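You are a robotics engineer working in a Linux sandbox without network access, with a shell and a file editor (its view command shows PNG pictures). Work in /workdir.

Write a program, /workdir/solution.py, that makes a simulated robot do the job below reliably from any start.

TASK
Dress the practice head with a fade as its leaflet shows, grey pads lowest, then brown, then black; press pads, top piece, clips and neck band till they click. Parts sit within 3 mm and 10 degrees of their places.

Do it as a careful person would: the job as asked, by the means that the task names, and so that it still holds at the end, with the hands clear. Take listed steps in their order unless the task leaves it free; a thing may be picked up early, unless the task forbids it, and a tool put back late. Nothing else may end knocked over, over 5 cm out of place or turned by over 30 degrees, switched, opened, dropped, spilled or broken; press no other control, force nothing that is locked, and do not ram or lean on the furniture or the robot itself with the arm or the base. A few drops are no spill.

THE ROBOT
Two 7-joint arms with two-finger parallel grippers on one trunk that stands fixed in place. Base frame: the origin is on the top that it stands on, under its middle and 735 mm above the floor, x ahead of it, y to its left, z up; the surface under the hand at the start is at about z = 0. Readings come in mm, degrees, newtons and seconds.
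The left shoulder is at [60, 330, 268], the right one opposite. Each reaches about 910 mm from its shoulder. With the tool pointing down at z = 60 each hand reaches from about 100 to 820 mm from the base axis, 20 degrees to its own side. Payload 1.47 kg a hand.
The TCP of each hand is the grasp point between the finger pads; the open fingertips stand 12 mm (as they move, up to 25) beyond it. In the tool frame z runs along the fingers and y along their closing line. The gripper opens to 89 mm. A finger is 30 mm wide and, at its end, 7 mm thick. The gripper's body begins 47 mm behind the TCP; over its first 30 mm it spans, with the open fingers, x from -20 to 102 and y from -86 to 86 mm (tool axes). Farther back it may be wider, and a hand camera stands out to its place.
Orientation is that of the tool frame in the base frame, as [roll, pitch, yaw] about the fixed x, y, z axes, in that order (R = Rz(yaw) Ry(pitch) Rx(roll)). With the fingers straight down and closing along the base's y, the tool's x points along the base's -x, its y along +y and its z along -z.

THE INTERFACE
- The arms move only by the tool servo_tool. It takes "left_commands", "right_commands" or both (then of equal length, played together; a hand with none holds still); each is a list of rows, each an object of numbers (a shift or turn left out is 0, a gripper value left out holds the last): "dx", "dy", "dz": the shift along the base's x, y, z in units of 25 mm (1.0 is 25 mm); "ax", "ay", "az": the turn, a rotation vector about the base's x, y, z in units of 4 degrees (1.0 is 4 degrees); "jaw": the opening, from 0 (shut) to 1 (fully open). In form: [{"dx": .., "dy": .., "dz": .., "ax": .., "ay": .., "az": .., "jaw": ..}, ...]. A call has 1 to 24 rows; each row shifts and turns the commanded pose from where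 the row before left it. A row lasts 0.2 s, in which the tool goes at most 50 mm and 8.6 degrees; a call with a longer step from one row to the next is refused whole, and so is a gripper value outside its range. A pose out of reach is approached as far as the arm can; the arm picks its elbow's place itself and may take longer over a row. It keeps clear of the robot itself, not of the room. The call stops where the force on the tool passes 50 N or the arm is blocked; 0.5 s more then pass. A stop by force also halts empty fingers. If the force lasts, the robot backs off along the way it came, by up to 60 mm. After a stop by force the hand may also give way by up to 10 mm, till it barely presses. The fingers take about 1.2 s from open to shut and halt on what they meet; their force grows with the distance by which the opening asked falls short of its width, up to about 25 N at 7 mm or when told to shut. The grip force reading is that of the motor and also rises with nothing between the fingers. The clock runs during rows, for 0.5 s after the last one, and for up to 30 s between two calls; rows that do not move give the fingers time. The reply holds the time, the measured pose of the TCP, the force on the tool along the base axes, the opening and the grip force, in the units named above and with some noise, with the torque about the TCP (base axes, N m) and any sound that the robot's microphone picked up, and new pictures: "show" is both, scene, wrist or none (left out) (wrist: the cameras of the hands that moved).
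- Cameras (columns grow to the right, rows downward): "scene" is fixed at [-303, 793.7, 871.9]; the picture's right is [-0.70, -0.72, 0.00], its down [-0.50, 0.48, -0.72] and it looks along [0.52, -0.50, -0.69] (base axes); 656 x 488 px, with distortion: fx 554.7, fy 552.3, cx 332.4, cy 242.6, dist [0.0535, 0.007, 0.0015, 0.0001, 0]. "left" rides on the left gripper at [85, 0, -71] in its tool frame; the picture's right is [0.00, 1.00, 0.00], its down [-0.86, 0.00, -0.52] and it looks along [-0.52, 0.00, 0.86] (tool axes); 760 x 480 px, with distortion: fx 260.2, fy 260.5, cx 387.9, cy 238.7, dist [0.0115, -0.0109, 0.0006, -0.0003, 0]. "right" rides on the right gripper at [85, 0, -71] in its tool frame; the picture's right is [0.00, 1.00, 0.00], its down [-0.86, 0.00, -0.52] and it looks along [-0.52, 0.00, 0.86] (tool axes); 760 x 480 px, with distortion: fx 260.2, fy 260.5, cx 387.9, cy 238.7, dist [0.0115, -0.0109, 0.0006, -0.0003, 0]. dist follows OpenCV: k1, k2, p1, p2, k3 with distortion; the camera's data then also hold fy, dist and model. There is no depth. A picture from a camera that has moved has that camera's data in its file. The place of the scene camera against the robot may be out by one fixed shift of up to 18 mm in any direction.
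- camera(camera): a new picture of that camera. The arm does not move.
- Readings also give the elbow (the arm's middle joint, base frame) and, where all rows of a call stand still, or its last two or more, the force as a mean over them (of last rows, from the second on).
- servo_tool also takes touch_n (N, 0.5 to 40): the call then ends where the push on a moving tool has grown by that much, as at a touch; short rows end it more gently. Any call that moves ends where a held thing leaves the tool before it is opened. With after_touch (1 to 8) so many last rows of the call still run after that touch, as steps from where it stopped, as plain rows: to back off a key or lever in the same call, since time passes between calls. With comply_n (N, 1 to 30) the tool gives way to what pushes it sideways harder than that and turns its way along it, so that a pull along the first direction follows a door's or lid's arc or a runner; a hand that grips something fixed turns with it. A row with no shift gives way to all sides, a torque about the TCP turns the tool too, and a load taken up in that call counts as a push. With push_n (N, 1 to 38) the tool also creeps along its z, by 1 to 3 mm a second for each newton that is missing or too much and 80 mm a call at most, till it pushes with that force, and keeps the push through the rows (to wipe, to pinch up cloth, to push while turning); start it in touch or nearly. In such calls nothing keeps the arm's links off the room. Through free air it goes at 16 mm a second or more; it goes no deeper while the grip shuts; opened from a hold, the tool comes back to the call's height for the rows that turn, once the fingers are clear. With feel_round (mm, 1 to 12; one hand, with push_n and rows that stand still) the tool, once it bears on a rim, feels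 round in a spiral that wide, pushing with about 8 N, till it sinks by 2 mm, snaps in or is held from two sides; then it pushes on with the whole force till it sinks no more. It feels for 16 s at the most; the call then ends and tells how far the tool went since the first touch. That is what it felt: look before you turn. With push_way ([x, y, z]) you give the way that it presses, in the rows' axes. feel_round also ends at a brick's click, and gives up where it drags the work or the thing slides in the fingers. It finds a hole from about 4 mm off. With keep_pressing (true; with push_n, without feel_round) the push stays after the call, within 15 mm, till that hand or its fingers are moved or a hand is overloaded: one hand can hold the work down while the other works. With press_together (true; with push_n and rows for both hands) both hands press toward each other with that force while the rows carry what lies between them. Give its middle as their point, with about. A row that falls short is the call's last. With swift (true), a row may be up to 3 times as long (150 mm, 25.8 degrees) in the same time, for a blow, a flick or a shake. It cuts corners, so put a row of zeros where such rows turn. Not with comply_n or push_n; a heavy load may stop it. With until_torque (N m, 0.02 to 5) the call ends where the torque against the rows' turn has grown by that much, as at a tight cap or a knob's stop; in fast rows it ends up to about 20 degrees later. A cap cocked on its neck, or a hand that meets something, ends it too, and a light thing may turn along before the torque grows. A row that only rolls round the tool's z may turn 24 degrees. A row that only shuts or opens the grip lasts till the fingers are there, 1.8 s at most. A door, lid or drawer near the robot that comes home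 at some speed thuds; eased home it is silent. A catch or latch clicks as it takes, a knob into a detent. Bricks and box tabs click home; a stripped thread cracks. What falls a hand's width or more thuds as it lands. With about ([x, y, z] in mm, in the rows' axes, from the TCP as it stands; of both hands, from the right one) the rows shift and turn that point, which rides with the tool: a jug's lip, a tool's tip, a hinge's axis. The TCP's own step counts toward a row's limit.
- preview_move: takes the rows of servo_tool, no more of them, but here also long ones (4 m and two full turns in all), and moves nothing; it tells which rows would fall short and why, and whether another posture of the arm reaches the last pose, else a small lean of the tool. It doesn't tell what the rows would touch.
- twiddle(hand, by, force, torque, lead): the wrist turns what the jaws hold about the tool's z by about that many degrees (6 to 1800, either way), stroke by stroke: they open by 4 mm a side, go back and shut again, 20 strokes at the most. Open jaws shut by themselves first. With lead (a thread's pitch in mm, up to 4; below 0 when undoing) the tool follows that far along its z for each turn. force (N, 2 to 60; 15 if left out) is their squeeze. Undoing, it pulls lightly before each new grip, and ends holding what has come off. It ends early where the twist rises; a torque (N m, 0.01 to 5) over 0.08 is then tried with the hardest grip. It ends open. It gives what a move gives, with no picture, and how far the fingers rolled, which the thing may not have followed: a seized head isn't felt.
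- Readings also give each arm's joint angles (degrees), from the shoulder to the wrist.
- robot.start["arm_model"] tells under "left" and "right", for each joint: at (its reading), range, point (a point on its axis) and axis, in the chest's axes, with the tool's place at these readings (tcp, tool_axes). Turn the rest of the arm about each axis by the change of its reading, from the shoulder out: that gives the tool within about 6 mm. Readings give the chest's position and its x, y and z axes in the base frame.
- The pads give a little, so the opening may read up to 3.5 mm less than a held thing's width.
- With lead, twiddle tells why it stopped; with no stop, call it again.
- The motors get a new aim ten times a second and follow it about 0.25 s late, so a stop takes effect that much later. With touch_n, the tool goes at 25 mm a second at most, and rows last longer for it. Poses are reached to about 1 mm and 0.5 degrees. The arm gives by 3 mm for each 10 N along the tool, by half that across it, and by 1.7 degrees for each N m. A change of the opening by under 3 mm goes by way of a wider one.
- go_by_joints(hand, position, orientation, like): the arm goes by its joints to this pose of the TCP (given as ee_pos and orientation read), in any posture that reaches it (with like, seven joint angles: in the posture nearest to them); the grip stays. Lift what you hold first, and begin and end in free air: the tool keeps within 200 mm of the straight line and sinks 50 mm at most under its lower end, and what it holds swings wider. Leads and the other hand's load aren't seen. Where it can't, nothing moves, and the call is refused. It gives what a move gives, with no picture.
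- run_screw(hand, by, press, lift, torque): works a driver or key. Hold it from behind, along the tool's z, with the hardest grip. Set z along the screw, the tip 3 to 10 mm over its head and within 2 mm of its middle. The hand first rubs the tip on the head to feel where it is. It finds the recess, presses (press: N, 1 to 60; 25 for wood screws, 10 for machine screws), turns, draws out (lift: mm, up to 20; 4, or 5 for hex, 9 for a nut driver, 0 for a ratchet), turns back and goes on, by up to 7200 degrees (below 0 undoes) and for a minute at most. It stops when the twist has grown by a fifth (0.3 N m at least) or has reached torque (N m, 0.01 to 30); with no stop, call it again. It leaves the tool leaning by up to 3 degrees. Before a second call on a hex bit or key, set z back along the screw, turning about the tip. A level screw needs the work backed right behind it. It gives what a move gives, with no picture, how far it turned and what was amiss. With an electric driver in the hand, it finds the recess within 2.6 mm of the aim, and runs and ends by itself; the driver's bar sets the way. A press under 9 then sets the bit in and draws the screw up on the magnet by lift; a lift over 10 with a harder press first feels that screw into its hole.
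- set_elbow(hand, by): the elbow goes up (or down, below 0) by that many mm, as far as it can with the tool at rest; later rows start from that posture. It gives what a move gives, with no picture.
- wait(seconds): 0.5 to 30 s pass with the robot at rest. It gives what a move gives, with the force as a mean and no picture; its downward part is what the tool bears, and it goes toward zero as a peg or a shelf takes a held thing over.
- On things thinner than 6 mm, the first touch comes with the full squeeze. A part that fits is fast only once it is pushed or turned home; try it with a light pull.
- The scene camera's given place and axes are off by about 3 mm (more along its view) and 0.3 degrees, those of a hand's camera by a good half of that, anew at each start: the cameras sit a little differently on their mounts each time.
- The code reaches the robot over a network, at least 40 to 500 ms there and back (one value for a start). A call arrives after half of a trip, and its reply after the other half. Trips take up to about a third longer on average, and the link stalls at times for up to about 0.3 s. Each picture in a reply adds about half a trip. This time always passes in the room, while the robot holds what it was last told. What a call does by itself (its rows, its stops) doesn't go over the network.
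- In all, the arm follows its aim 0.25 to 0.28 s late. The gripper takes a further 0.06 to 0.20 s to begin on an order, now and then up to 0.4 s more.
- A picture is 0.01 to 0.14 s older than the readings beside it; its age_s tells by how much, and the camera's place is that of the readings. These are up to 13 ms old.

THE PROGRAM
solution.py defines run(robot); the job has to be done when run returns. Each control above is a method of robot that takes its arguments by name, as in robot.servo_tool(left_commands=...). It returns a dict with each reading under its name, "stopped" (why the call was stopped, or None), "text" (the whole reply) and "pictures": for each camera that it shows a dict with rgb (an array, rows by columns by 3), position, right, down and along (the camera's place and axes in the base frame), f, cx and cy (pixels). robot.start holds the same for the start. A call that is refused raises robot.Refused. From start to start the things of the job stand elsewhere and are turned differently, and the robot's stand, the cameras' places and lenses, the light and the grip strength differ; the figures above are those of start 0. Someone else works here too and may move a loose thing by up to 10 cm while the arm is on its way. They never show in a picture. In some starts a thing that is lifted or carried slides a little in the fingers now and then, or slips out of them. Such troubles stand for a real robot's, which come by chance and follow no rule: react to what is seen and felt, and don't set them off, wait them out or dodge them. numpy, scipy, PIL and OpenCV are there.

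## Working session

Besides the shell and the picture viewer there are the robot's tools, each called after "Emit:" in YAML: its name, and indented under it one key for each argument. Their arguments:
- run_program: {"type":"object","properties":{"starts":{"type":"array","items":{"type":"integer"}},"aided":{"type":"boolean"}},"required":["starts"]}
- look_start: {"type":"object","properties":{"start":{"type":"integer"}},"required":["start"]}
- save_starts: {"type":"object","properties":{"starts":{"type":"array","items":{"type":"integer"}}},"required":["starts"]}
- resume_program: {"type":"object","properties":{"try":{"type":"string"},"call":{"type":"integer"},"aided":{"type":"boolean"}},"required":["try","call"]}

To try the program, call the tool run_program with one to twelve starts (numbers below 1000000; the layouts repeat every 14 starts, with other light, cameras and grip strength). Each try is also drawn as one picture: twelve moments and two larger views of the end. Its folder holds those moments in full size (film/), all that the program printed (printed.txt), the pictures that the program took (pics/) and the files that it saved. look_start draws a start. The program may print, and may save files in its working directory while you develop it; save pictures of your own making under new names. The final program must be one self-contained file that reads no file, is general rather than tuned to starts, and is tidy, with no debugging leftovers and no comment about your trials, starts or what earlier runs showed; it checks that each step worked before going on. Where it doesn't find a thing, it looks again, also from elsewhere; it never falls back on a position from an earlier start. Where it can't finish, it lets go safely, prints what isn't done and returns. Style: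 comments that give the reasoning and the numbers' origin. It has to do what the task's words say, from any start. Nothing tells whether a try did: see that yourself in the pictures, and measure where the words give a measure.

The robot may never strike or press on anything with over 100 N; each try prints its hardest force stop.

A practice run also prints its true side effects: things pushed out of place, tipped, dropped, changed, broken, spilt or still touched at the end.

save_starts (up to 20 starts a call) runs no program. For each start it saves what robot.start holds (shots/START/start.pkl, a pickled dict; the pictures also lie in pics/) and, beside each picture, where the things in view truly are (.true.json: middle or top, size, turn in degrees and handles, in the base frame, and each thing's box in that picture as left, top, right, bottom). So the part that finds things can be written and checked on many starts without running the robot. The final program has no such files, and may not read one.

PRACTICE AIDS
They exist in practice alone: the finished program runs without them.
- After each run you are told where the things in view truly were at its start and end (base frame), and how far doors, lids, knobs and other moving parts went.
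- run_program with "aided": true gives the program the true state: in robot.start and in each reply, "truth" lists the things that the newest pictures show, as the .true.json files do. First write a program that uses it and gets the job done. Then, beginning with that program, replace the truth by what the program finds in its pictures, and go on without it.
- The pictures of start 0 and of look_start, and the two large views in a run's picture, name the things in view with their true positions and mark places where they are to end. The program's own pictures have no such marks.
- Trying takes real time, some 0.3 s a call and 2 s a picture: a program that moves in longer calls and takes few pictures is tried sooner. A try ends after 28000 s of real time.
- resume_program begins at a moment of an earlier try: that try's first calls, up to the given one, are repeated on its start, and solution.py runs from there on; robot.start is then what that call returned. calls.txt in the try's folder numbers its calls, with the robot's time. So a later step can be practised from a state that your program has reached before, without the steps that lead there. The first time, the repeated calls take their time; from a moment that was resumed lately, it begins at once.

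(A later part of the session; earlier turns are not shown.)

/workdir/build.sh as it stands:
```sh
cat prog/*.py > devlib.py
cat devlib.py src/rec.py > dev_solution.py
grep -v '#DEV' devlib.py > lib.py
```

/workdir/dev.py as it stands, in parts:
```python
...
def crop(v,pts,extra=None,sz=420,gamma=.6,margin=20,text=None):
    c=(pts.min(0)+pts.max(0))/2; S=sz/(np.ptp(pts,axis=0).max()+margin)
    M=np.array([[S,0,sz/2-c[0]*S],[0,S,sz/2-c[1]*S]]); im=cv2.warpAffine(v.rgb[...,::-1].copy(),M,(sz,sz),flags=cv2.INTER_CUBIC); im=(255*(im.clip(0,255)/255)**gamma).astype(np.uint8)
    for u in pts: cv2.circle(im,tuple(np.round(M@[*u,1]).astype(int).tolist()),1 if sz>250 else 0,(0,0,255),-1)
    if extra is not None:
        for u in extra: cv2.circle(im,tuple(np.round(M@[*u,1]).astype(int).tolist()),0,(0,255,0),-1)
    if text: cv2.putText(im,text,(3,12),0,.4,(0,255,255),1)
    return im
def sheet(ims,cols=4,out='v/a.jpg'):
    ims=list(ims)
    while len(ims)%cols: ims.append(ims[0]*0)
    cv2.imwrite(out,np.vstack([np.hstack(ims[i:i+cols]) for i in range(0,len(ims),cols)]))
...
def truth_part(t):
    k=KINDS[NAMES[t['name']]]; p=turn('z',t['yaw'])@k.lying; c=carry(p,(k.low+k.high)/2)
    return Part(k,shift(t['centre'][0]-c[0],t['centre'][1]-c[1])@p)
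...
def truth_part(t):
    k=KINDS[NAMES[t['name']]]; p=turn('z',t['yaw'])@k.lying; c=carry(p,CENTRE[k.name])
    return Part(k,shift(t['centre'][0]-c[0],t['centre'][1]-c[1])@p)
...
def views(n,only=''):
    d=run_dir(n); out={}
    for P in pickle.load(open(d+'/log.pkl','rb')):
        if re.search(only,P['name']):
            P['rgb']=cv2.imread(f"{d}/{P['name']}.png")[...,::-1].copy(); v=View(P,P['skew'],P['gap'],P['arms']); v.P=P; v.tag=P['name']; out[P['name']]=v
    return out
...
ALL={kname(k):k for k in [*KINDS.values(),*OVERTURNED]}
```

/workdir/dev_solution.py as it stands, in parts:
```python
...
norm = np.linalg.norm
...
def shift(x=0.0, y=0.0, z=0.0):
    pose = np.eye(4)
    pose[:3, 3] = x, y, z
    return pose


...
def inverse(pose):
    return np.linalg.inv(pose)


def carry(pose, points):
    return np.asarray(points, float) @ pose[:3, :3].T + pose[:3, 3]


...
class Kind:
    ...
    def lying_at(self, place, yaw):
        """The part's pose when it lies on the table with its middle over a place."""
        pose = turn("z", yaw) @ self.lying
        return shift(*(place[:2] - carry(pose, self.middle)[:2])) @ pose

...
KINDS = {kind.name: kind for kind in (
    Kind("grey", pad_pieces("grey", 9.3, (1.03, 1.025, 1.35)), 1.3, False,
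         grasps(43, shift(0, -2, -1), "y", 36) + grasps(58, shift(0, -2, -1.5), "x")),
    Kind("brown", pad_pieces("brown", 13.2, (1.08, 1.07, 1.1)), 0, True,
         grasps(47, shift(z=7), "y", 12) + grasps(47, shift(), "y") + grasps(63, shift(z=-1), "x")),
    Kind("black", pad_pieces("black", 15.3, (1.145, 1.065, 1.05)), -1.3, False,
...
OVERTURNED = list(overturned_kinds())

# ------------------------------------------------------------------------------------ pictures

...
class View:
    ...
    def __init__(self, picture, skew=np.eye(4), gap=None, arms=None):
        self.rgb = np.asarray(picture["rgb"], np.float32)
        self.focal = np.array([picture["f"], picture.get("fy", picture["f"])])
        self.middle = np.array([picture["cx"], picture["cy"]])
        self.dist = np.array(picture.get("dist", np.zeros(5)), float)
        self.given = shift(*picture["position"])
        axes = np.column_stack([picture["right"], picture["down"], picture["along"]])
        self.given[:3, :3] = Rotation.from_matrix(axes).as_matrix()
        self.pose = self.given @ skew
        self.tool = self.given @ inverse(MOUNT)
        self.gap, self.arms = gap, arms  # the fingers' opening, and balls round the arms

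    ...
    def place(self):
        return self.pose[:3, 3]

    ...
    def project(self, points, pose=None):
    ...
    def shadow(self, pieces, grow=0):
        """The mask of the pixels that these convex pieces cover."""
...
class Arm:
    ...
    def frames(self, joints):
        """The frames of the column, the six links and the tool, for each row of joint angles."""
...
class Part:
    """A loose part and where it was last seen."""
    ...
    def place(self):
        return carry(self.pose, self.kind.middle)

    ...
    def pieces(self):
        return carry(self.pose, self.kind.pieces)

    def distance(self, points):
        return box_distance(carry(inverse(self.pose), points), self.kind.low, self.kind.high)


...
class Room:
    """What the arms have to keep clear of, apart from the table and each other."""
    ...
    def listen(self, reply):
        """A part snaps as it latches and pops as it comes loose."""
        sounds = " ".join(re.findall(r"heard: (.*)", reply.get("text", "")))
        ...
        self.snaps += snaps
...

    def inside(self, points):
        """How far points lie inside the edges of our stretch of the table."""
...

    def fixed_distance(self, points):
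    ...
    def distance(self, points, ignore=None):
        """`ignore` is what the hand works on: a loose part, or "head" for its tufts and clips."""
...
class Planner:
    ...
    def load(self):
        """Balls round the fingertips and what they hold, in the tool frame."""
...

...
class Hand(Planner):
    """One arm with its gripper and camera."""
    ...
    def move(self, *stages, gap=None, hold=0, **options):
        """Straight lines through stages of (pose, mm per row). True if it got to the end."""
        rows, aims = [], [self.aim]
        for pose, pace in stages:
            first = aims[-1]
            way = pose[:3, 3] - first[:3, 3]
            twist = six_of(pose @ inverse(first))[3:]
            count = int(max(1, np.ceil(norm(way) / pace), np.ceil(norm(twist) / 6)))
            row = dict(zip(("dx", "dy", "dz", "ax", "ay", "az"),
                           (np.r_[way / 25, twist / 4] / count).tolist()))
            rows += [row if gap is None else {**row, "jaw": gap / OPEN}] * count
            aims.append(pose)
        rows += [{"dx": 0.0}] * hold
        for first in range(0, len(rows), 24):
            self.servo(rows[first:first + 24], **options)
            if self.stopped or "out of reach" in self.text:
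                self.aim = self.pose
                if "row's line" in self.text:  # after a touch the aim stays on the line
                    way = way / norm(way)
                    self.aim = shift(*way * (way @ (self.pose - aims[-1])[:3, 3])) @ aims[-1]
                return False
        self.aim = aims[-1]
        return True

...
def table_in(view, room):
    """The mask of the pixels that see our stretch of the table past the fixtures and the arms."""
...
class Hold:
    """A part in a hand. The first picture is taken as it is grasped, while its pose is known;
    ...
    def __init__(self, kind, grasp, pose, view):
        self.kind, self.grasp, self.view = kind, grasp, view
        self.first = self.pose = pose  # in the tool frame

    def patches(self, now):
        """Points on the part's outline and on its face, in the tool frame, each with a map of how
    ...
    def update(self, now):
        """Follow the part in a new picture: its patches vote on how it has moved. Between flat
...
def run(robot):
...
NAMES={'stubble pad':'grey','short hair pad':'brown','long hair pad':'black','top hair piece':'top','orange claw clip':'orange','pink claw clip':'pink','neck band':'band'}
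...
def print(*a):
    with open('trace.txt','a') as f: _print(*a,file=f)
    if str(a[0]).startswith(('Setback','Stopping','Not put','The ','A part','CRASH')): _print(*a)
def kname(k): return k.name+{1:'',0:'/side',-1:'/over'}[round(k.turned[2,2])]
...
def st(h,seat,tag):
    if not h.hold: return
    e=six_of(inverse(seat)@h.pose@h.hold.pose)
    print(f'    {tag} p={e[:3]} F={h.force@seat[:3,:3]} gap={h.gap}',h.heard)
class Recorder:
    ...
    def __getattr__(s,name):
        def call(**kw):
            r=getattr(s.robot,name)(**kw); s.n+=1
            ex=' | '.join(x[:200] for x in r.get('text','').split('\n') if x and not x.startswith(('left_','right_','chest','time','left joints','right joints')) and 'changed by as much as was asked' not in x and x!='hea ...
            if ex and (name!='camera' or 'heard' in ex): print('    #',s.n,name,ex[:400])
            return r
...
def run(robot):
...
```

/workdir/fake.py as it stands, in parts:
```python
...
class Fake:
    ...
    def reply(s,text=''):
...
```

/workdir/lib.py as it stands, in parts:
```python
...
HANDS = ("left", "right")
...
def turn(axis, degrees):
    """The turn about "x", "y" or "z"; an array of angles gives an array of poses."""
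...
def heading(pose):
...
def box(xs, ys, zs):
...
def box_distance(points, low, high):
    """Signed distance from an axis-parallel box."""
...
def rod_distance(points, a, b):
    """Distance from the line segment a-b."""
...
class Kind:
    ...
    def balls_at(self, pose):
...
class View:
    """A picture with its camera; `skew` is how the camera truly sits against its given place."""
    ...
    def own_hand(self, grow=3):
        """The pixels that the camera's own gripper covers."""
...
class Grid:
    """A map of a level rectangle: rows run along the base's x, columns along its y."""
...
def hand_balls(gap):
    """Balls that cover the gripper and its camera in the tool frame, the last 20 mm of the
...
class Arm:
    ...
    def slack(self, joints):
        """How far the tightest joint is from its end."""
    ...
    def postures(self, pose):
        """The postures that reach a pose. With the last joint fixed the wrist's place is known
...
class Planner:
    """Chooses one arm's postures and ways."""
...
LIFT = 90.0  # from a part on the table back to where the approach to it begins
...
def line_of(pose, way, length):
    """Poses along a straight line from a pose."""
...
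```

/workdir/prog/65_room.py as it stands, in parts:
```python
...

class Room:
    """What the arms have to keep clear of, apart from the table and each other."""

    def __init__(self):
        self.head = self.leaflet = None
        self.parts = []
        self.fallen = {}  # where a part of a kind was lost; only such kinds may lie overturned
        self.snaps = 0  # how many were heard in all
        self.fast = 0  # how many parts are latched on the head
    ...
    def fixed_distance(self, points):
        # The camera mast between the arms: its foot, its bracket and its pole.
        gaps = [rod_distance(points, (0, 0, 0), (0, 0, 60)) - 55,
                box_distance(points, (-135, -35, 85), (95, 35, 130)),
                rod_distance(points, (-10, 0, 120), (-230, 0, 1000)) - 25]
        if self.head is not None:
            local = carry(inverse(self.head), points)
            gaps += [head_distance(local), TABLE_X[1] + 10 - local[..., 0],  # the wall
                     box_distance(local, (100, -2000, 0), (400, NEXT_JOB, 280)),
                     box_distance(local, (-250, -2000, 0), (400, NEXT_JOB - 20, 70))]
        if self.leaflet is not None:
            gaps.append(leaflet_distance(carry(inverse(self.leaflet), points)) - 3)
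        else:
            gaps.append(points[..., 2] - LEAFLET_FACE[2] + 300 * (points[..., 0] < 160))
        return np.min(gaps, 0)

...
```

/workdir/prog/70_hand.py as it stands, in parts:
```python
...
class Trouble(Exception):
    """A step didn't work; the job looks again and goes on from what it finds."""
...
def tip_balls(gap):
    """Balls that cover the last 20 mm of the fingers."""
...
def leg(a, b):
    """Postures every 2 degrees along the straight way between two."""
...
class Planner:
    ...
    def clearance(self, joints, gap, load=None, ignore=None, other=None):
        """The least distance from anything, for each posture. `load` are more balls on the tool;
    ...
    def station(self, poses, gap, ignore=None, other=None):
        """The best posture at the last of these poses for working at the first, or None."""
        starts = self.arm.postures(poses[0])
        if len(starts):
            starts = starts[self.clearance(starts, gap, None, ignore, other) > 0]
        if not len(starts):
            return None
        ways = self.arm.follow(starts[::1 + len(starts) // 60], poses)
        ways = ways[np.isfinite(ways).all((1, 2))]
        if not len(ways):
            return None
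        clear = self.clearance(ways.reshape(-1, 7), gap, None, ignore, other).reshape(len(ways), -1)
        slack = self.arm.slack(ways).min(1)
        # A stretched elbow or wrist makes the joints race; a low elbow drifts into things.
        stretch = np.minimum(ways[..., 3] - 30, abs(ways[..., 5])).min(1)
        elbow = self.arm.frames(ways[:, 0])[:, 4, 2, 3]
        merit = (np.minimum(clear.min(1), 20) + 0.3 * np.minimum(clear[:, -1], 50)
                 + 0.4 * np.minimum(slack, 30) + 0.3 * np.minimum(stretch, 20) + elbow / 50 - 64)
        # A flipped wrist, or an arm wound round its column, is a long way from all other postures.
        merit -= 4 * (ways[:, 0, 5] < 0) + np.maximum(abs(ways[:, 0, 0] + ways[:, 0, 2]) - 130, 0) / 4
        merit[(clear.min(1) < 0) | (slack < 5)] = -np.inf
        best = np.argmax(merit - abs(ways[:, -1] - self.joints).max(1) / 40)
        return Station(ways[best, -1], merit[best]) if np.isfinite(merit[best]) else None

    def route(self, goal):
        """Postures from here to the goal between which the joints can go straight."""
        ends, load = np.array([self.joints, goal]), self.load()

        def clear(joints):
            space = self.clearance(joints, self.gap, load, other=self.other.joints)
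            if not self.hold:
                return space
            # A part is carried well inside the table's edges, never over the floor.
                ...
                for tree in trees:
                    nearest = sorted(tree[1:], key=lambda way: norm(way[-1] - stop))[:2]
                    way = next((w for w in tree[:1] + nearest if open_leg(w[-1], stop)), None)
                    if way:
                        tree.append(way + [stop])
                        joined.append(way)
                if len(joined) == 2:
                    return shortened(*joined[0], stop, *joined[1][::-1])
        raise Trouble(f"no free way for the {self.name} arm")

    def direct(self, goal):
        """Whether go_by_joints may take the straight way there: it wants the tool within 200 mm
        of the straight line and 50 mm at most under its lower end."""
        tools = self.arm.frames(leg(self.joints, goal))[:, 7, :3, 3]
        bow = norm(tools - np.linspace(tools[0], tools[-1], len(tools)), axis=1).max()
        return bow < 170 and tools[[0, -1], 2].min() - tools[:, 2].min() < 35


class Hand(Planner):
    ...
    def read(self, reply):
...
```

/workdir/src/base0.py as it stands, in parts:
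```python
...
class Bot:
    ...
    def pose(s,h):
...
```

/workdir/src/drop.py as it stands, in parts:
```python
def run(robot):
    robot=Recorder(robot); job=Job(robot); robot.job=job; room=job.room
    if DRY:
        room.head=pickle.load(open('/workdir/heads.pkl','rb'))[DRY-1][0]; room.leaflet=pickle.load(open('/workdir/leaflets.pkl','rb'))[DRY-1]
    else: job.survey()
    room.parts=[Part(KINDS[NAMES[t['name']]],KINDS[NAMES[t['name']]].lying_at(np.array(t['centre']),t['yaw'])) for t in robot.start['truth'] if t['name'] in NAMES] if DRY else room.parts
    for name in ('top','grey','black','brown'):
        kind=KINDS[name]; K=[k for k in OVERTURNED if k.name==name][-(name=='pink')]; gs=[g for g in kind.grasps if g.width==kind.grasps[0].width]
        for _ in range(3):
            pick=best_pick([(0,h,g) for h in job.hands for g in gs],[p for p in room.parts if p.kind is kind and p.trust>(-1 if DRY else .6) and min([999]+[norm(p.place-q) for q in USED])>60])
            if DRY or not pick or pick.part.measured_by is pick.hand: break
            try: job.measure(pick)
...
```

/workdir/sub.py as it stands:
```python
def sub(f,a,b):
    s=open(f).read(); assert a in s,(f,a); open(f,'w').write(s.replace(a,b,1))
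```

View /workdir/v/a.jpg

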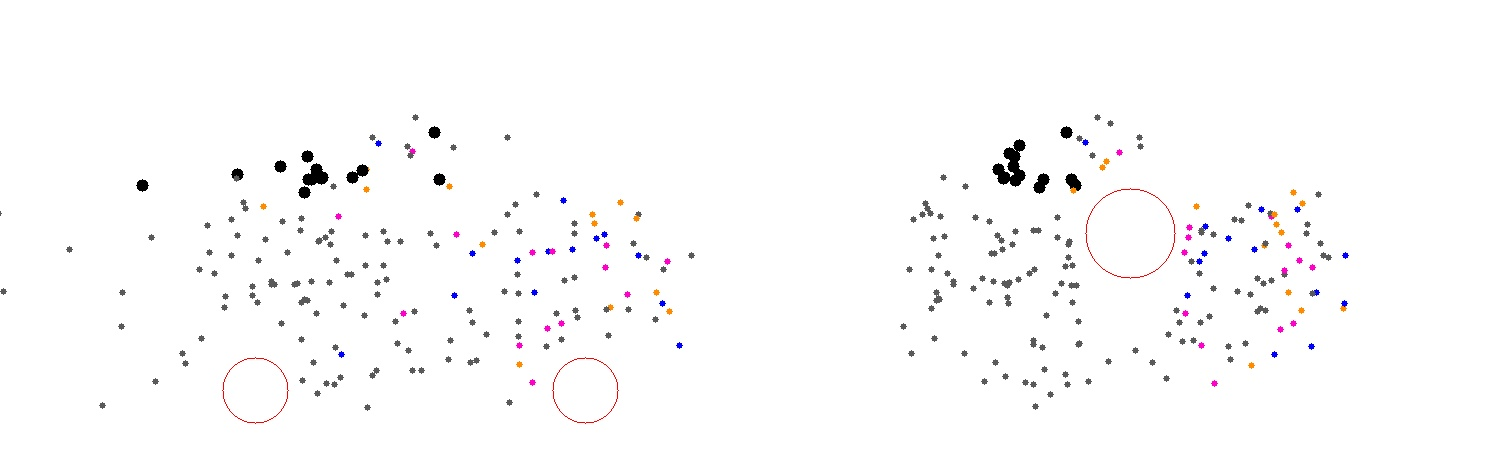

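```bash
cd /workdir && cat > dry.py <<'E'
"""kinematic dry run: python dry.py slipprob shuffle k..."""
import sys,os,pickle,time,numpy as np
sys.path.insert(0,'/workdir'); os.makedirs('/tmp/dry/%d'%os.getpid(),exist_ok=True); os.chdir('/tmp/dry/%d'%os.getpid())
import dev_solution as S, fake, dev
from dev_solution import shift,turn,carry,inverse,norm,Part,KINDS,OVERTURNED,apart
H=pickle.load(open('/workdir/heads.pkl','rb')); LF=pickle.load(open('/workdir/leaflets.pkl','rb'))
class W: pass
def free(p):
    r=S.Room(); r.head,r.leaflet=W.head,W.leaf; c=p.pieces.reshape(-1,3)[::5]
    return r.fixed_distance(c).min()>3 and r.inside(c).min()>10 and all(q.distance(c).min()>3 for q in W.parts) and (norm(abs(c[:,:2])-[60,330],axis=1)>75).all()
class F(fake.Fake):
    def camera(s,camera):
        T=s.arm[camera].frames(s.q[camera])[0,7]@S.MOUNT; P=dict(s.start['pictures'][camera]); P.update(position=T[:3,3],right=T[:3,0],down=T[:3,1],along=T[:3,2]); W.pics+=1
        return {'pictures':{camera:P}}
    def servo_tool(s,**kw):
        try: r=super().servo_tool(**kw); r['text']=''
        except AssertionError: r=s.reply('out of reach'); W.log.append('OUT OF REACH')
        return r
    def go_by_joints(s,hand,**kw):
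        r=super().go_by_joints(hand,**kw); h=W.job.hands[hand=='right']
        if h.hold and W.rng.random()<W.slip:
            K=[k for k in [*KINDS.values(),*OVERTURNED] if k.name==h.hold.kind.name]; k=K[W.rng.integers(len(K))]; a=W.rng.random(); at=a*h.pose[:3,3]+(1-a)*np.array(kw['position'])
            for i in range(999):
                p=Part(k,k.lying_at(at+W.rng.normal(0,30+3*i,3),W.rng.uniform(0,360)))
                if free(p) and norm(p.place[:2]-W.head[:2,3])>100: break
            W.parts.append(p); r['text']=r['stopped']='the held thing left the tool'; s.gap[hand]=0; W.log.append('drop %s %s'%(S.kname(k),carry(inverse(W.head),p.place)[:2].round()))
        return r
class Sight:
    def __init__(s,view,room): s.view=view; s.open=S.table_in(view,room)
    def vis(s,p):
        m=s.view.shadow(p.pieces)>0; u=s.view.project(p.place); return m.sum()>60 and (m&s.open).sum()>.75*m.sum() and 15<u[0]<745 and 15<u[1]<465
    def shows(s,p): return not s.vis(p) or any(norm(q.place-p.place)<15 for q in W.parts)
    def confirms(s,p): W.parts=[q for q in W.parts if norm(q.place-p.place)>1]; return True
    def parts(s):
        out=[]
        for q in W.parts:
            if s.vis(q): p=Part(q.kind,q.pose,1.2-norm(q.place-s.view.place)/2000); p.overlap=p.fit=p.lead=.8; out.append(p)
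        return out
S.Sight=Sight; S.spot_head=lambda v:W.head if len(v)>2 or W.k%14 not in(1,9) else None; S.spot_leaflet=lambda v,h:W.leaf; S.measure_head=lambda v,h:(h,np.eye(4),.9)
S.Hold.update=lambda s,v:None; S.dev_error=lambda *a:''; S.st=lambda *a:0
def keep(s,hand,view,reply): view.tag=''; W.job=s.job; return view
S.Recorder.keep=keep
_c=S.Hand.close_on
def close_on(s,g): W.robot.width=g.width; return _c(s,g)
S.Hand.close_on=close_on
_p=S.put_down
def put_down(h,p,j): _p(h,p,j); W.parts.append(Part(p.kind,p.pose)); W.relay+=1
S.put_down=put_down
def push_to(h,goal,n,l):
    h.move((goal,3))
    if not h.hold or h.hold.kind.name not in('brown','black'): h.room.listen({'text':'heard: snap'})
    return 6
S.push_to=push_to
S._print=lambda *a,file=None: print(*a,file=file) if file else W.log.append(' '.join(map(str,a)))
for k in map(int,sys.argv[3:]):
    W.k=k; W.rng=np.random.default_rng(k); W.slip=float(sys.argv[1]); W.head=shift(*H[k%14][0][:2,3]); W.leaf=LF[k%14]; W.log=[]; W.pics=W.relay=0
    T=[dev.truth_part(t) for t in H[k%14][1] if t['name'] in dev.NAMES]; W.parts=[Part(KINDS[p.kind.name],p.pose) for p in T]
    if int(sys.argv[2]): W.parts=[]
    for kind in sorted([s.kind for s in S.STEPS],key=lambda k:k.name!='top'):
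        while sum(p.kind is kind for p in W.parts)<sum(s.kind is kind for s in S.STEPS):
            j=W.rng.integers(14); c=[t['centre'] for t in H[j][1] if dev.NAMES.get(t['name'])==kind.name]
            if not c: continue
            at=c[W.rng.integers(len(c))]+(W.head[:3,3]-H[j][0][:3,3])+W.rng.normal(0,30,3); p=Part(kind,kind.lying_at(at,W.rng.uniform(0,360)))
            if free(p) and all(norm(q.place-p.place)>68 for q in W.parts) and norm(at[:2]-W.head[:2,3])>108 and at[0]>20: W.parts.append(p)
    W.robot=F(k%14); t=time.time(); open('trace.txt','w'); S.run(W.robot); os.system('cp trace.txt /tmp/dry/t%d.txt'%k)
    pickle.dump((W.head,W.leaf,[(S.kname(p.kind),p.pose) for p in W.parts]),open('/tmp/dry/w%d.pkl'%k,'wb'))
    L=[x for i,x in enumerate(W.log) if x not in W.log[:i] and 'slipped' not in x and not x.startswith('Not put')]
    print(k,'cpu %.0f calls %d pics %d relays %d'%(time.time()-t,W.robot.n,W.pics,W.relay),' | '.join(L)[-700:],flush=True)
E
python - <<'E'
from sub import sub
sub('/workdir/prog/78_held.py',"        self.first = self.pose = pose  # in the tool frame\n","        self.first = self.pose = pose  # in the tool frame\n        self.touched_early = False  # on its way down to the table\n")
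sub('/workdir/src/rec.py',",h.heard)",")")
E
sh build.sh; export OMP_NUM_THREADS=1 OPENBLAS_NUM_THREADS=1; (timeout 560 python dry.py 0 0 0 1 2 3 4 5 6 > /tmp/a.txt 2>&1 & timeout 560 python dry.py 0 0 7 8 9 10 11 12 13 > /tmp/b.txt 2>&1; wait); cat /tmp/a.txt /tmp/b.txt
```

```text
0 cpu 36 calls 352 pics 92 relays 5 Setback: no free way for the left arm. | The head is dressed.
1 cpu 19 calls 304 pics 82 relays 3 The head is dressed.
2 cpu 22 calls 321 pics 81 relays 2 The head is dressed.
3 cpu 14 calls 304 pics 77 relays 1 The head is dressed.
4 cpu 63 calls 355 pics 85 relays 3 Setback: no free way for the left arm. | The head is dressed.
5 cpu 36 calls 364 pics 92 relays 5 Setback: no free way for the right arm. | The head is dressed.
6 cpu 16 calls 309 pics 73 relays 0 The head is dressed.
7 cpu 27 calls 326 pics 84 relays 3 Setback: no free way for the right arm. | The head is dressed.
8 cpu 21 calls 321 pics 81 relays 2 The head is dressed.
9 cpu 29 calls 352 pics 86 relays 3 The head is dressed.
10 cpu 19 calls 298 pics 77 relays 1 The head is dressed.
11 cpu 9 calls 124 pics 31 relays 0 Setback: no hand can get at the grey pad. | Stopping: dev.
12 cpu 18 calls 305 pics 77 relays 1 The head is dressed.
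13 cpu 19 calls 316 pics 77 relays 1 The head is dressed.
```

```bash
cd /workdir && grep -B2 "no free way" /tmp/dry/t{0,4,5,7}.txt | cut -c1-150; cat > t.py <<'E'
from dev import *
import sys
k=int(sys.argv[1]); head,leaf,P=pickle.load(open('/tmp/dry/w%d.pkl'%k,'rb')); s=pickle.load(open(f'shots/{k%14}/start.pkl','rb'))
room=Room(); room.head,room.leaflet=head,leaf; room.parts=[Part(ALL[n],p) for n,p in P]; H=[Planner(s,n,room) for n in HANDS]; H[0].other,H[1].other=H[1],H[0]
g=Grid(head[:2,3]-[420,600],head[:2,3]+[350,600],1.5); im=np.full(g.shape+(3,),255,np.uint8)
for z,c in((200,225),(120,200),(5,120)): im[room.fixed_distance(g.at(z))<0]=c
im[norm(abs(g.xy)-[60,330],axis=-1)<66]=(255,200,200)
for p in room.parts:
    for q in p.pieces: cv2.fillConvexPoly(im,cv2.convexHull(((q[:,:2]-g.low)/1.5)[:,::-1].astype(np.int32)),(0,0,255) if p.kind.name==sys.argv[2] else (60,60,60))
    if p.kind.name==sys.argv[2]: print(kname(p.kind),p.place,carry(inverse(head),p.place),heading(p.pose))
cv2.imwrite('v/a.jpg',im[::-1,::-1])
E
cp t.py t_map.py; python t.py 11 grey
```

```text
/tmp/dry/t0.txt-  seen [187.13 597.83   7.57] -143 ov 0.80 fit 0.80 lead 0.80 moved 0 0  
/tmp/dry/t0.txt-grey left direct lean -36 merit -49 [187.13 597.83   7.57] t 43.561564969491364 call 25
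/tmp/dry/t0.txt:Setback: no free way for the left arm.
--
/tmp/dry/t0.txt-  seen [ 256.   -229.     28.27] 18 ov 0.80 fit 0.80 lead 0.80 moved 0 0  
/tmp/dry/t0.txt-band left direct lean 0 merit -15 [ 256.   -229.     28.27] t 545.0085595065314 call 384
/tmp/dry/t0.txt:Setback: no free way for the left arm.
--
/tmp/dry/t0.txt-  seen [240.   -60.    28.27] -135 ov 0.80 fit 0.80 lead 0.80 moved 0 0  
/tmp/dry/t0.txt-band left direct lean 0 merit -14 [240.   -60.    28.27] t 569.2261255314935 call 402
/tmp/dry/t0.txt:Setback: no free way for the left arm.
--
/tmp/dry/t4.txt-grey left RELAY lean 0 merit -9 [544.14 -67.17   7.57] t 119.88703341717505 call 78
/tmp/dry/t4.txt-  aside -34.0 [458.77 361.23   4.2    1.23   0.51  45.  ]
/tmp/dry/t4.txt:Setback: no free way for the left arm.
/tmp/dry/t4.txt-  aside -34.0 [458.77 361.23   4.2    1.23   0.51  45.  ]
/tmp/dry/t4.txt:Setback: no free way for the left arm.
/tmp/dry/t4.txt-  aside -34.0 [458.77 361.23   4.2    1.23   0.51  45.  ]
/tmp/dry/t4.txt:Setback: no free way for the left arm.
/tmp/dry/t4.txt-  aside -34.0 [458.77 361.23   4.2    1.23   0.51  45.  ]
/tmp/dry/t4.txt:Setback: no free way for the left arm.
--
/tmp/dry/t5.txt-  seen [ 149.   -519.     28.27] 127 ov 0.80 fit 0.80 lead 0.80 moved 0 0  
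/tmp/dry/t5.txt-band right direct lean 0 merit -20 [ 149.   -519.     28.27] t 521.3428267334889 call 356
/tmp/dry/t5.txt:Setback: no free way for the right arm.
--
/tmp/dry/t5.txt-  seen [240.    40.    28.27] 180 ov 0.80 fit 0.80 lead 0.80 moved 0 0  
/tmp/dry/t5.txt-band right direct lean 0 merit -14 [240.    40.    28.27] t 556.1500607828992 call 377
/tmp/dry/t5.txt:Setback: no free way for the right arm.
--
/tmp/dry/t5.txt-  seen [240.    40.    28.27] 45 ov 0.80 fit 0.80 lead 0.80 moved 0 0  
/tmp/dry/t5.txt-band right direct lean 0 merit -14 [240.    40.    28.27] t 583.2644531443456 call 394
/tmp/dry/t5.txt:Setback: no free way for the right arm.
--
/tmp/dry/t5.txt-  seen [240.    40.    28.27] 180 ov 0.80 fit 0.80 lead 0.80 moved 0 0  
/tmp/dry/t5.txt-band right direct lean 0 merit -14 [240.    40.    28.27] t 612.611188722525 call 413
/tmp/dry/t5.txt:Setback: no free way for the right arm.
--
/tmp/dry/t7.txt-brown right RELAY lean -12 merit -47 [ 564.   -174.      9.91] t 251.75779430542536 call 171
/tmp/dry/t7.txt-  aside -11.0 [240.    40.     4.97  -0.    -0.   -90.  ]
/tmp/dry/t7.txt:Setback: no free way for the right arm.
/tmp/dry/t7.txt-  aside -11.0 [240.    40.     4.97  -0.    -0.   -90.  ]
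/tmp/dry/t7.txt:Setback: no free way for the right arm.
/tmp/dry/t7.txt-  aside -11.0 [240.    40.     4.97  -0.    -0.   -90.  ]
/tmp/dry/t7.txt:Setback: no free way for the right arm.
grey [99.19 -2.1   7.57] [-224.81  103.9     7.57] -118.00000000000001
```

View /workdir/v/a.jpg

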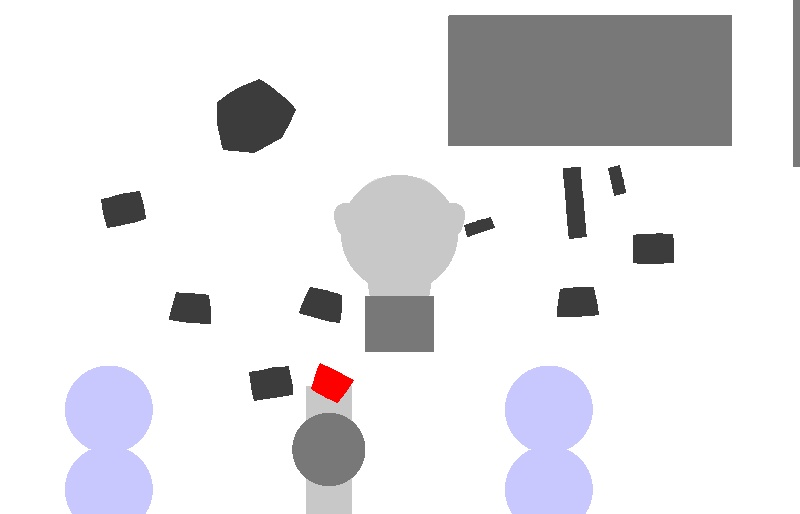

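```bash
cd /workdir && cat > t.py <<'E'
from dev import *
ims=[]
B=box((-135,95),(-35,35),(85,130)); E=np.concatenate([np.linspace(a,b,14) for a,b in itertools.combinations(B,2) if (a!=b).sum()==1])
s=pickle.load(open('shots/11/start.pkl','rb')); v=View(s['pictures']['scene']); ims.append(crop(v,v.project(E),sz=380,margin=70))
C=[]
for r in ('11.0','11.2','11.3','14.0','14.2','13.0'):
    for n,v in views(r,'calib|measure|run|search').items():
        u=v.project(np.array([80,0,110.]))
        if 60<u[0]<700 and 40<u[1]<400 and not v.own_hand(25)[int(u[1]),int(u[0])]: C.append((norm(v.place-[80,0,110]),r,n,v))
for d,r,n,v in sorted(C,key=lambda c:c[0])[:7]:
    u=v.project(E[E[:,0]>-30]); ims.append(crop(v,u,sz=380,margin=40,text=r+' '+n)); print(r,n,v.place.round())
sheet(ims,4)
E
python t.py
```

```text
11.2 175_measure [112.  38. 207.]
13.0 023_measure [199.   2. 215.]
11.3 006_calibrate [375.  -7. 465.]
14.2 200_calibrate [375.  43. 463.]
14.2 006_calibrate [377.  46. 465.]
11.2 006_calibrate [376.  46. 466.]
11.3 019_calibrate [411. 143. 416.]
```

View /workdir/v/a.jpg

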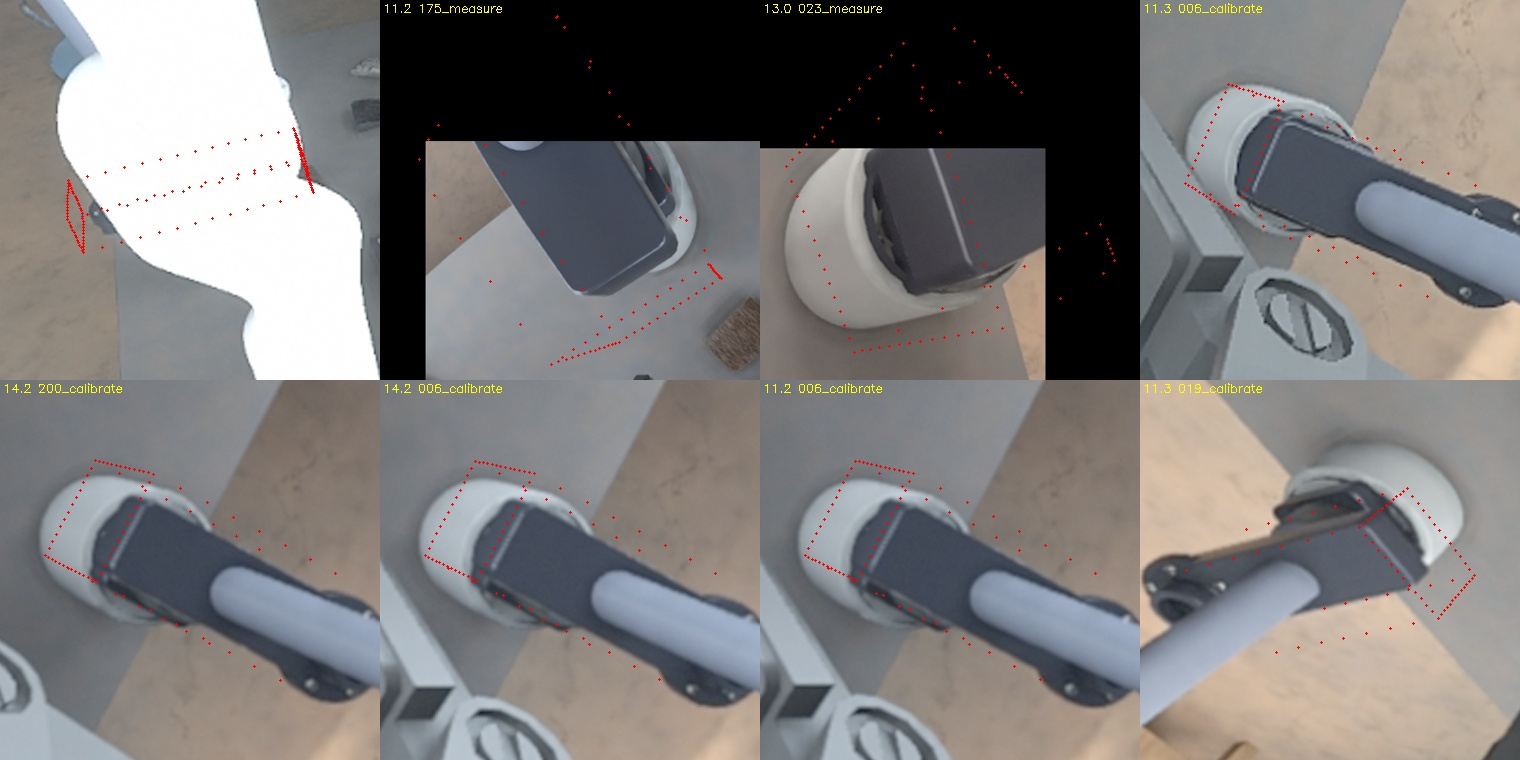

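```bash
cd /workdir && cat > t.py <<'E'
from dev import *
B=box((-135,95),(-35,35),(85,130)); E=np.concatenate([np.linspace(a,b,14) for a,b in itertools.combinations(B,2) if (a!=b).sum()==1])
def pix(r,n,p):
    v=views(r,n)[n]; pts=v.project(E[E[:,0]>-30]); c=(pts.min(0)+pts.max(0))/2; S=380/(np.ptp(pts,axis=0).max()+40); return v,(np.array(p)%380-190)/S+c
def tri(*obs):
    O=[pix(*o) for o in obs]; r=least_squares(lambda x:np.concatenate([v.project(x)-u for v,u in O]),[80,0,120.]); print(r.x,abs(r.fun).max())
a,b,c,d=('11.2','175_measure'),('13.0','023_measure'),('11.3','006_calibrate'),('11.3','019_calibrate')
for p in ((578,293),(669,241)):
    tri((*a,p),(*c,(1285,120)),(*d,(1424,553))); tri((*a,p),(*c,(1248,195)),(*d,(1362,497)))
tri((*a,(669,241)),(*b,(970,275))); tri((*a,(678,245)),(*b,(918,294)))
E
python t.py
```

```text
[ 65.89 -28.92  97.63] 15.004110626087936
[ 87.32   2.33 146.6 ] 41.27287956224259
[52.31  9.29 59.84] 22.930947277820337
[66.95 23.94 94.01] 9.903314440205094
[ 72.78  24.26 107.65] 0.5052342664317138
[69.38 25.2  87.97] 1.286451811695585
```

```bash
cd /workdir && cat > t.py <<'E'
from dev import *
ims=[]
B=box((-135,74),(-26,26),(87,109)); E=np.concatenate([np.linspace(a,b,20) for a,b in itertools.combinations(B,2) if (a!=b).sum()==1])
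a=np.linspace(0,6.28,40); ring=np.concatenate([np.c_[50*np.cos(a),50*np.sin(a),a*0+z] for z in (0,50)])
for r,n in (('11.2','175_measure'),('13.0','023_measure'),('11.3','006_calibrate'),('11.3','019_calibrate')):
    v=views(r,n)[n]; ims.append(crop(v,v.project(np.r_[E[E[:,0]>-30],ring]),sz=380,margin=20))
sheet(ims,4)
E
python t.py
```

```text
(no output)
```

View /workdir/v/a.jpg

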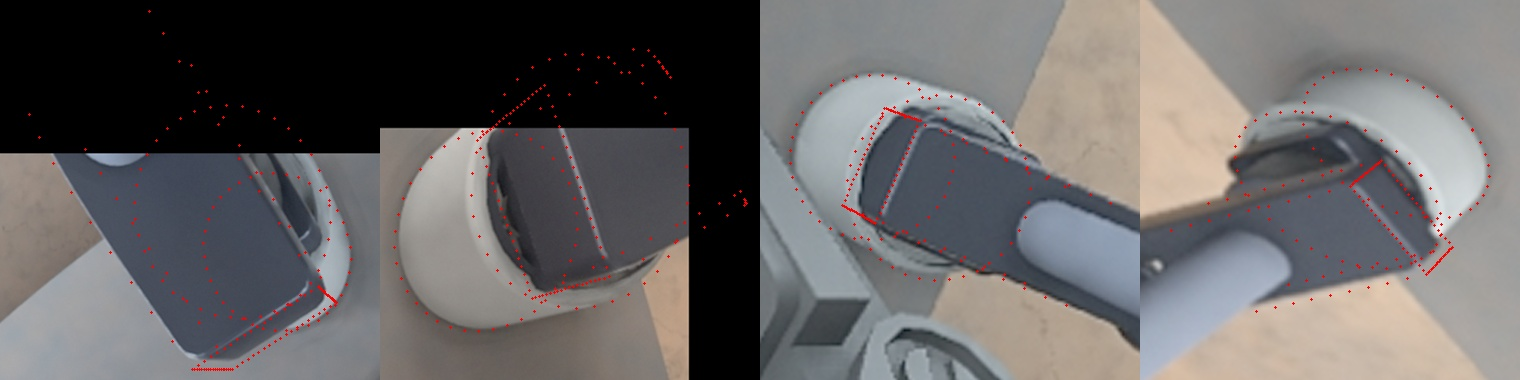

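```bash
cd /workdir && python - <<'E'
from sub import sub
f='prog/65_room.py'
sub(f,'''        # The camera mast between the arms: its foot, its bracket and its pole.
        gaps = [rod_distance(points, (0, 0, 0), (0, 0, 60)) - 55,
                box_distance(points, (-135, -35, 85), (95, 35, 130)),
                rod_distance(points, (-10, 0, 120), (-230, 0, 1000)) - 25]
''','''        gaps = [mast_distance(points)]
''')
sub(f,'''class Room:''','''def mast_distance(points):
    """Distance from the robot's camera mast: its foot, its sloping plate and its pole."""
    plate = carry(turn("y", -14) @ shift(-73, 0, -109), points)
    return np.min([rod_distance(points, (0, 0, 0), (0, 0, 60)) - 52,
                   box_distance(plate, (-215, -28, -26), (3, 28, 3)),
                   rod_distance(points, (-10, 0, 120), (-230, 0, 1000)) - 25], 0)


class Room:''')
sub('prog/70_hand.py','''        raise Trouble(f"no free way''','''        print("  ends", ends.round().tolist(), at_ends)  #DEV
        raise Trouble(f"no free way''')
E
sh build.sh; export OMP_NUM_THREADS=1 OPENBLAS_NUM_THREADS=1; (timeout 560 python dry.py 0 0 0 4 > /tmp/a.txt 2>&1 & timeout 560 python dry.py 0 0 5 7 11 > /tmp/b.txt 2>&1; wait); cat /tmp/a.txt /tmp/b.txt; grep -h " ends" /tmp/dry/t{0,4,5,7}.txt | uniq | sed 's/\.0//g'
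```

```text
0 cpu 38 calls 325 pics 84 relays 3 Setback: no free way for the left arm. | The head is dressed.
4 cpu 73 calls 69 pics 21 relays 0 Setback: no free way for the left arm. | Stopping: dev. | The left hand stays where it is: no free way for the left arm.
5 cpu 35 calls 320 pics 80 relays 2 Setback: no free way for the right arm. | The head is dressed.
7 cpu 23 calls 307 pics 80 relays 2 The head is dressed.
11 cpu 24 calls 299 pics 73 relays 1 Setback: no hand can get at the pink clip. | Stopping: dev.
  ends [[96, 22, -44, 119, 21, 83, 3], [-62, -46, 128, 165, 143, -52, -157]] [13.55 27.34]
  ends [[-45, 30, -32, 91, 17, 64, -99], [-117, -28, 32, 146, -139, -64, -18]] [26.13 18.51]
  ends [[115, -20, 0, 115, 0, 85, 0], [-62, 30, -48, 108, 46, 68, -136]] [210.9   26.58]
  ends [[-25, 36, -18, 87, 12, 57, -86], [1, -2, 3, 139, 2, 44, 138]] [158 16.94]
  ends [[-25, 36, -18, 87, 12, 57, -86], [-85, -44, 60, 157, 44, 60, 74]] [158 36.94]
  ends [[40, 37, -128, 148, -147, -61, 122], [102, -27, -21, 147, 144, -61, 12]] [26.25 18.51]
```

```bash
cd /workdir && for k in 0 4 5; do echo == $k; grep -B2 -A1 " ends" /tmp/dry/t$k.txt | cut -c1-170 | head -9; done; tail -4 /tmp/dry/t11.txt; python t_map.py 11 pink
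```

```text
== 0
  seen [187.13 597.83   7.57] -143 ov 0.80 fit 0.80 lead 0.80 moved 0 0  
grey left direct lean -36 merit -49 [187.13 597.83   7.57] t 43.561564969491364 call 25
  ends [[96.0, 22.0, -44.0, 119.0, 21.0, 83.0, 3.0], [-62.0, -46.0, 128.0, 165.0, 143.0, -52.0, -157.0]] [13.55 27.34]
Setback: no free way for the left arm.
--
  seen [ 256.   -229.     28.27] 18 ov 0.80 fit 0.80 lead 0.80 moved 0 0  
band left direct lean 0 merit -15 [ 256.   -229.     28.27] t 523.464369812449 call 368
  ends [[-45.0, 30.0, -32.0, 91.0, 17.0, 64.0, -99.0], [-117.0, -28.0, 32.0, 146.0, -139.0, -64.0, -18.0]] [26.13 18.51]
Setback: no free way for the left arm.
== 4
grey right direct lean 0 merit -13 [356.96 202.21   7.57] t 50.29189873971781 call 29
grey left direct lean -12 merit -26 [  34.84 -178.86    7.57] t 74.70128096265601 call 47
  ends [[115.0, -20.0, 0.0, 115.0, 0.0, 85.0, 0.0], [-62.0, 30.0, -48.0, 108.0, 46.0, 68.0, -136.0]] [210.9   26.58]
Setback: no free way for the left arm.
--
grey left RELAY lean 0 merit -9 [544.14 -67.17   7.57] t 126.02327706637926 call 81
  aside -34.0 [458.77 361.23   4.2    1.23   0.51  45.  ]
  ends [[-25.0, 36.0, -18.0, 87.0, 12.0, 57.0, -86.0], [1.0, -2.0, 3.0, 139.0, 2.0, 44.0, 138.0]] [15.08 16.94]
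Setback: no free way for the left arm.
== 5
  seen [ 149.   -519.     28.27] 127 ov 0.80 fit 0.80 lead 0.80 moved 0 0  
band right direct lean 0 merit -20 [ 149.   -519.     28.27] t 515.2452149408429 call 356
  ends [[40.0, 37.0, -128.0, 148.0, -147.0, -61.0, 122.0], [102.0, -27.0, -21.0, 147.0, 144.0, -61.0, 12.0]] [26.25 18.51]
Setback: no free way for the right arm.
Setback: no hand can get at the pink clip.
Setback: no hand can get at the pink clip.
Stopping: dev.
Not put on: pink clip, neck band.
pink [ 335.  -225.    14.3] [  11.  -119.    14.3] -162.0
```

```bash
cd /workdir && python - <<'E'
from sub import sub
f='prog/70_hand.py'
s=open(f).read()
a=s.index('    def route('); b=s.index('    def direct(')
s=s[:a]+'''    def passable(self, ends):
        """The test of whether postures may be passed on the way between these two."""
        load = self.load()

        def room_at(joints):
            space = self.clearance(joints, self.gap, load, other=self.other.joints)
            return space, self.hold and self.room.inside(self.arm.frames(joints)[:, 7, :3, 3])

        end_space, end_inside = room_at(ends)

        def free(joints):
            space, inside = room_at(joints)
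            # The ends may be tighter than the margin, so it builds up away from them.
            wanted = end_space - 1 + abs(joints[:, None] - ends).max(-1) / 2
            clear = space >= np.minimum(wanted.min(1), self.MARGIN)
            # A part is carried well inside the table's edges, never over the floor.
            return clear & (inside > min(*(end_inside - 15), 140)) if self.hold else clear

        return free

    def route(self, goal):
        """Postures from here to the goal between which the joints can go straight."""
        ends = np.array([self.joints, goal])
        free = self.passable(ends)

        def open_leg(a, b):
            return free(leg(a, b)[::6]).all() and free(leg(a, b)).all()

        def shortened(first, *rest):
            far = max(i for i, stop in enumerate(rest) if i == 0 or open_leg(first, stop))
            return [rest[far]] + (shortened(*rest[far:]) if rest[far + 1:] else [])

        def grow(tree, stop):
            """Lead one of a tree's ways toward a stop. Gives that way if it gets there."""
            way = tree[0]
            if not open_leg(way[-1], stop):
                way = min(tree, key=lambda known: norm(known[-1] - stop))
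                passed = leg(way[-1], stop)
                blocked = np.flatnonzero(~free(passed))
                if len(blocked):
                    tree += [way + [passed[blocked[0] - 3]]] * int(blocked[0] > 6)
                    return None
            tree.append(way + [stop])
            return way

        if open_leg(*ends):
            return [goal]
        # Two trees of ways grow from the ends, the shortest detours first, till they meet.
        trees = [[[ends[0]]], [[ends[1]]]]
        for spread in (12, 25, 40, 60, 80, 80, 100, 100):
            stops = (ends[0] + self.random.random((200, 1)) * (ends[1] - ends[0])
                     + self.random.normal(0, spread, (200, 7)))
            stops = stops[(self.arm.slack(stops) > 8) & free(stops)]
            for stop in sorted(stops, key=lambda joints: norm(joints - ends, axis=1).sum())[:50]:
                there, back = (grow(tree, stop) for tree in trees)
                if there and back:
                    return shortened(*there, stop, *back[::-1])
        print("  ends", ends.round().tolist())  #DEV
        raise Trouble(f"no free way for the {self.name} arm")

'''+s[b:]
open(f,'w').write(s)
sub(f,'''        merit -= 4 * (ways[:, 0, 5] < 0) + np.maximum(abs(ways[:, 0, 0] + ways[:, 0, 2]) - 130, 0) / 4
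''','''        wound = abs(ways[:, 0, 0] + ways[:, 0, 2])
        merit -= 10 * (ways[:, 0, 5] < 0) + np.maximum(wound - 130, 0) / 4
''')
sub(f,'''                    tree += [way + [passed[blocked[0] - 3]]] * int(blocked[0] > 6)
''','''                    if blocked[0] > 6:
                        tree.append(way + [passed[blocked[0] - 3]])
''')
E
sh build.sh; cat >> t_map.py <<'E'
for p in room.parts:
  if p.kind.name==sys.argv[2]:
    for g in p.kind.grasps:
        tool=p.pose@g.tool; poses=line_of(tool,-tool[:3,2],LIFT)
        def sp(b,ps): return (room.distance(np.array([carry(q,b[:,:3]) for q in ps]),p)-b[:,3]).min()
        a,b,c=sp(tip_balls(g.opening),poses),sp(p.kind.balls_at(inverse(g.tool)),poses[1:]),sp(hand_balls(g.opening),poses)
        if min(a,b,c)<-12: continue
        out=[]
        for h in H:
            Q=h.arm.postures(tool); out.append((len(Q),round(h.clearance(Q,g.opening,None,p).max()) if len(Q) else 0,bool(h.station(poses,g.opening,p))))
        print(g.width,g.yaw,g.lean,'tips %d part %d hand %d'%(a,b,c),out)
E
python t_map.py 11 pink
```

```text
pink [ 335.  -225.    14.3] [  11.  -119.    14.3] -162.0
17 270 -24 tips 26 part 31 hand 0 [(0, 0, False), (232, -1, False)]
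17 90 50 tips 48 part 43 hand -2 [(0, 0, False), (210, -2, False)]
42 0 36 tips 11 part 30 hand -4 [(88, -5, False), (202, -5, False)]
42 180 -36 tips 11 part 30 hand -1 [(88, -2, False), (204, -2, False)]
42 0 50 tips 25 part 41 hand 1 [(91, -14, False), (0, 0, False)]
```

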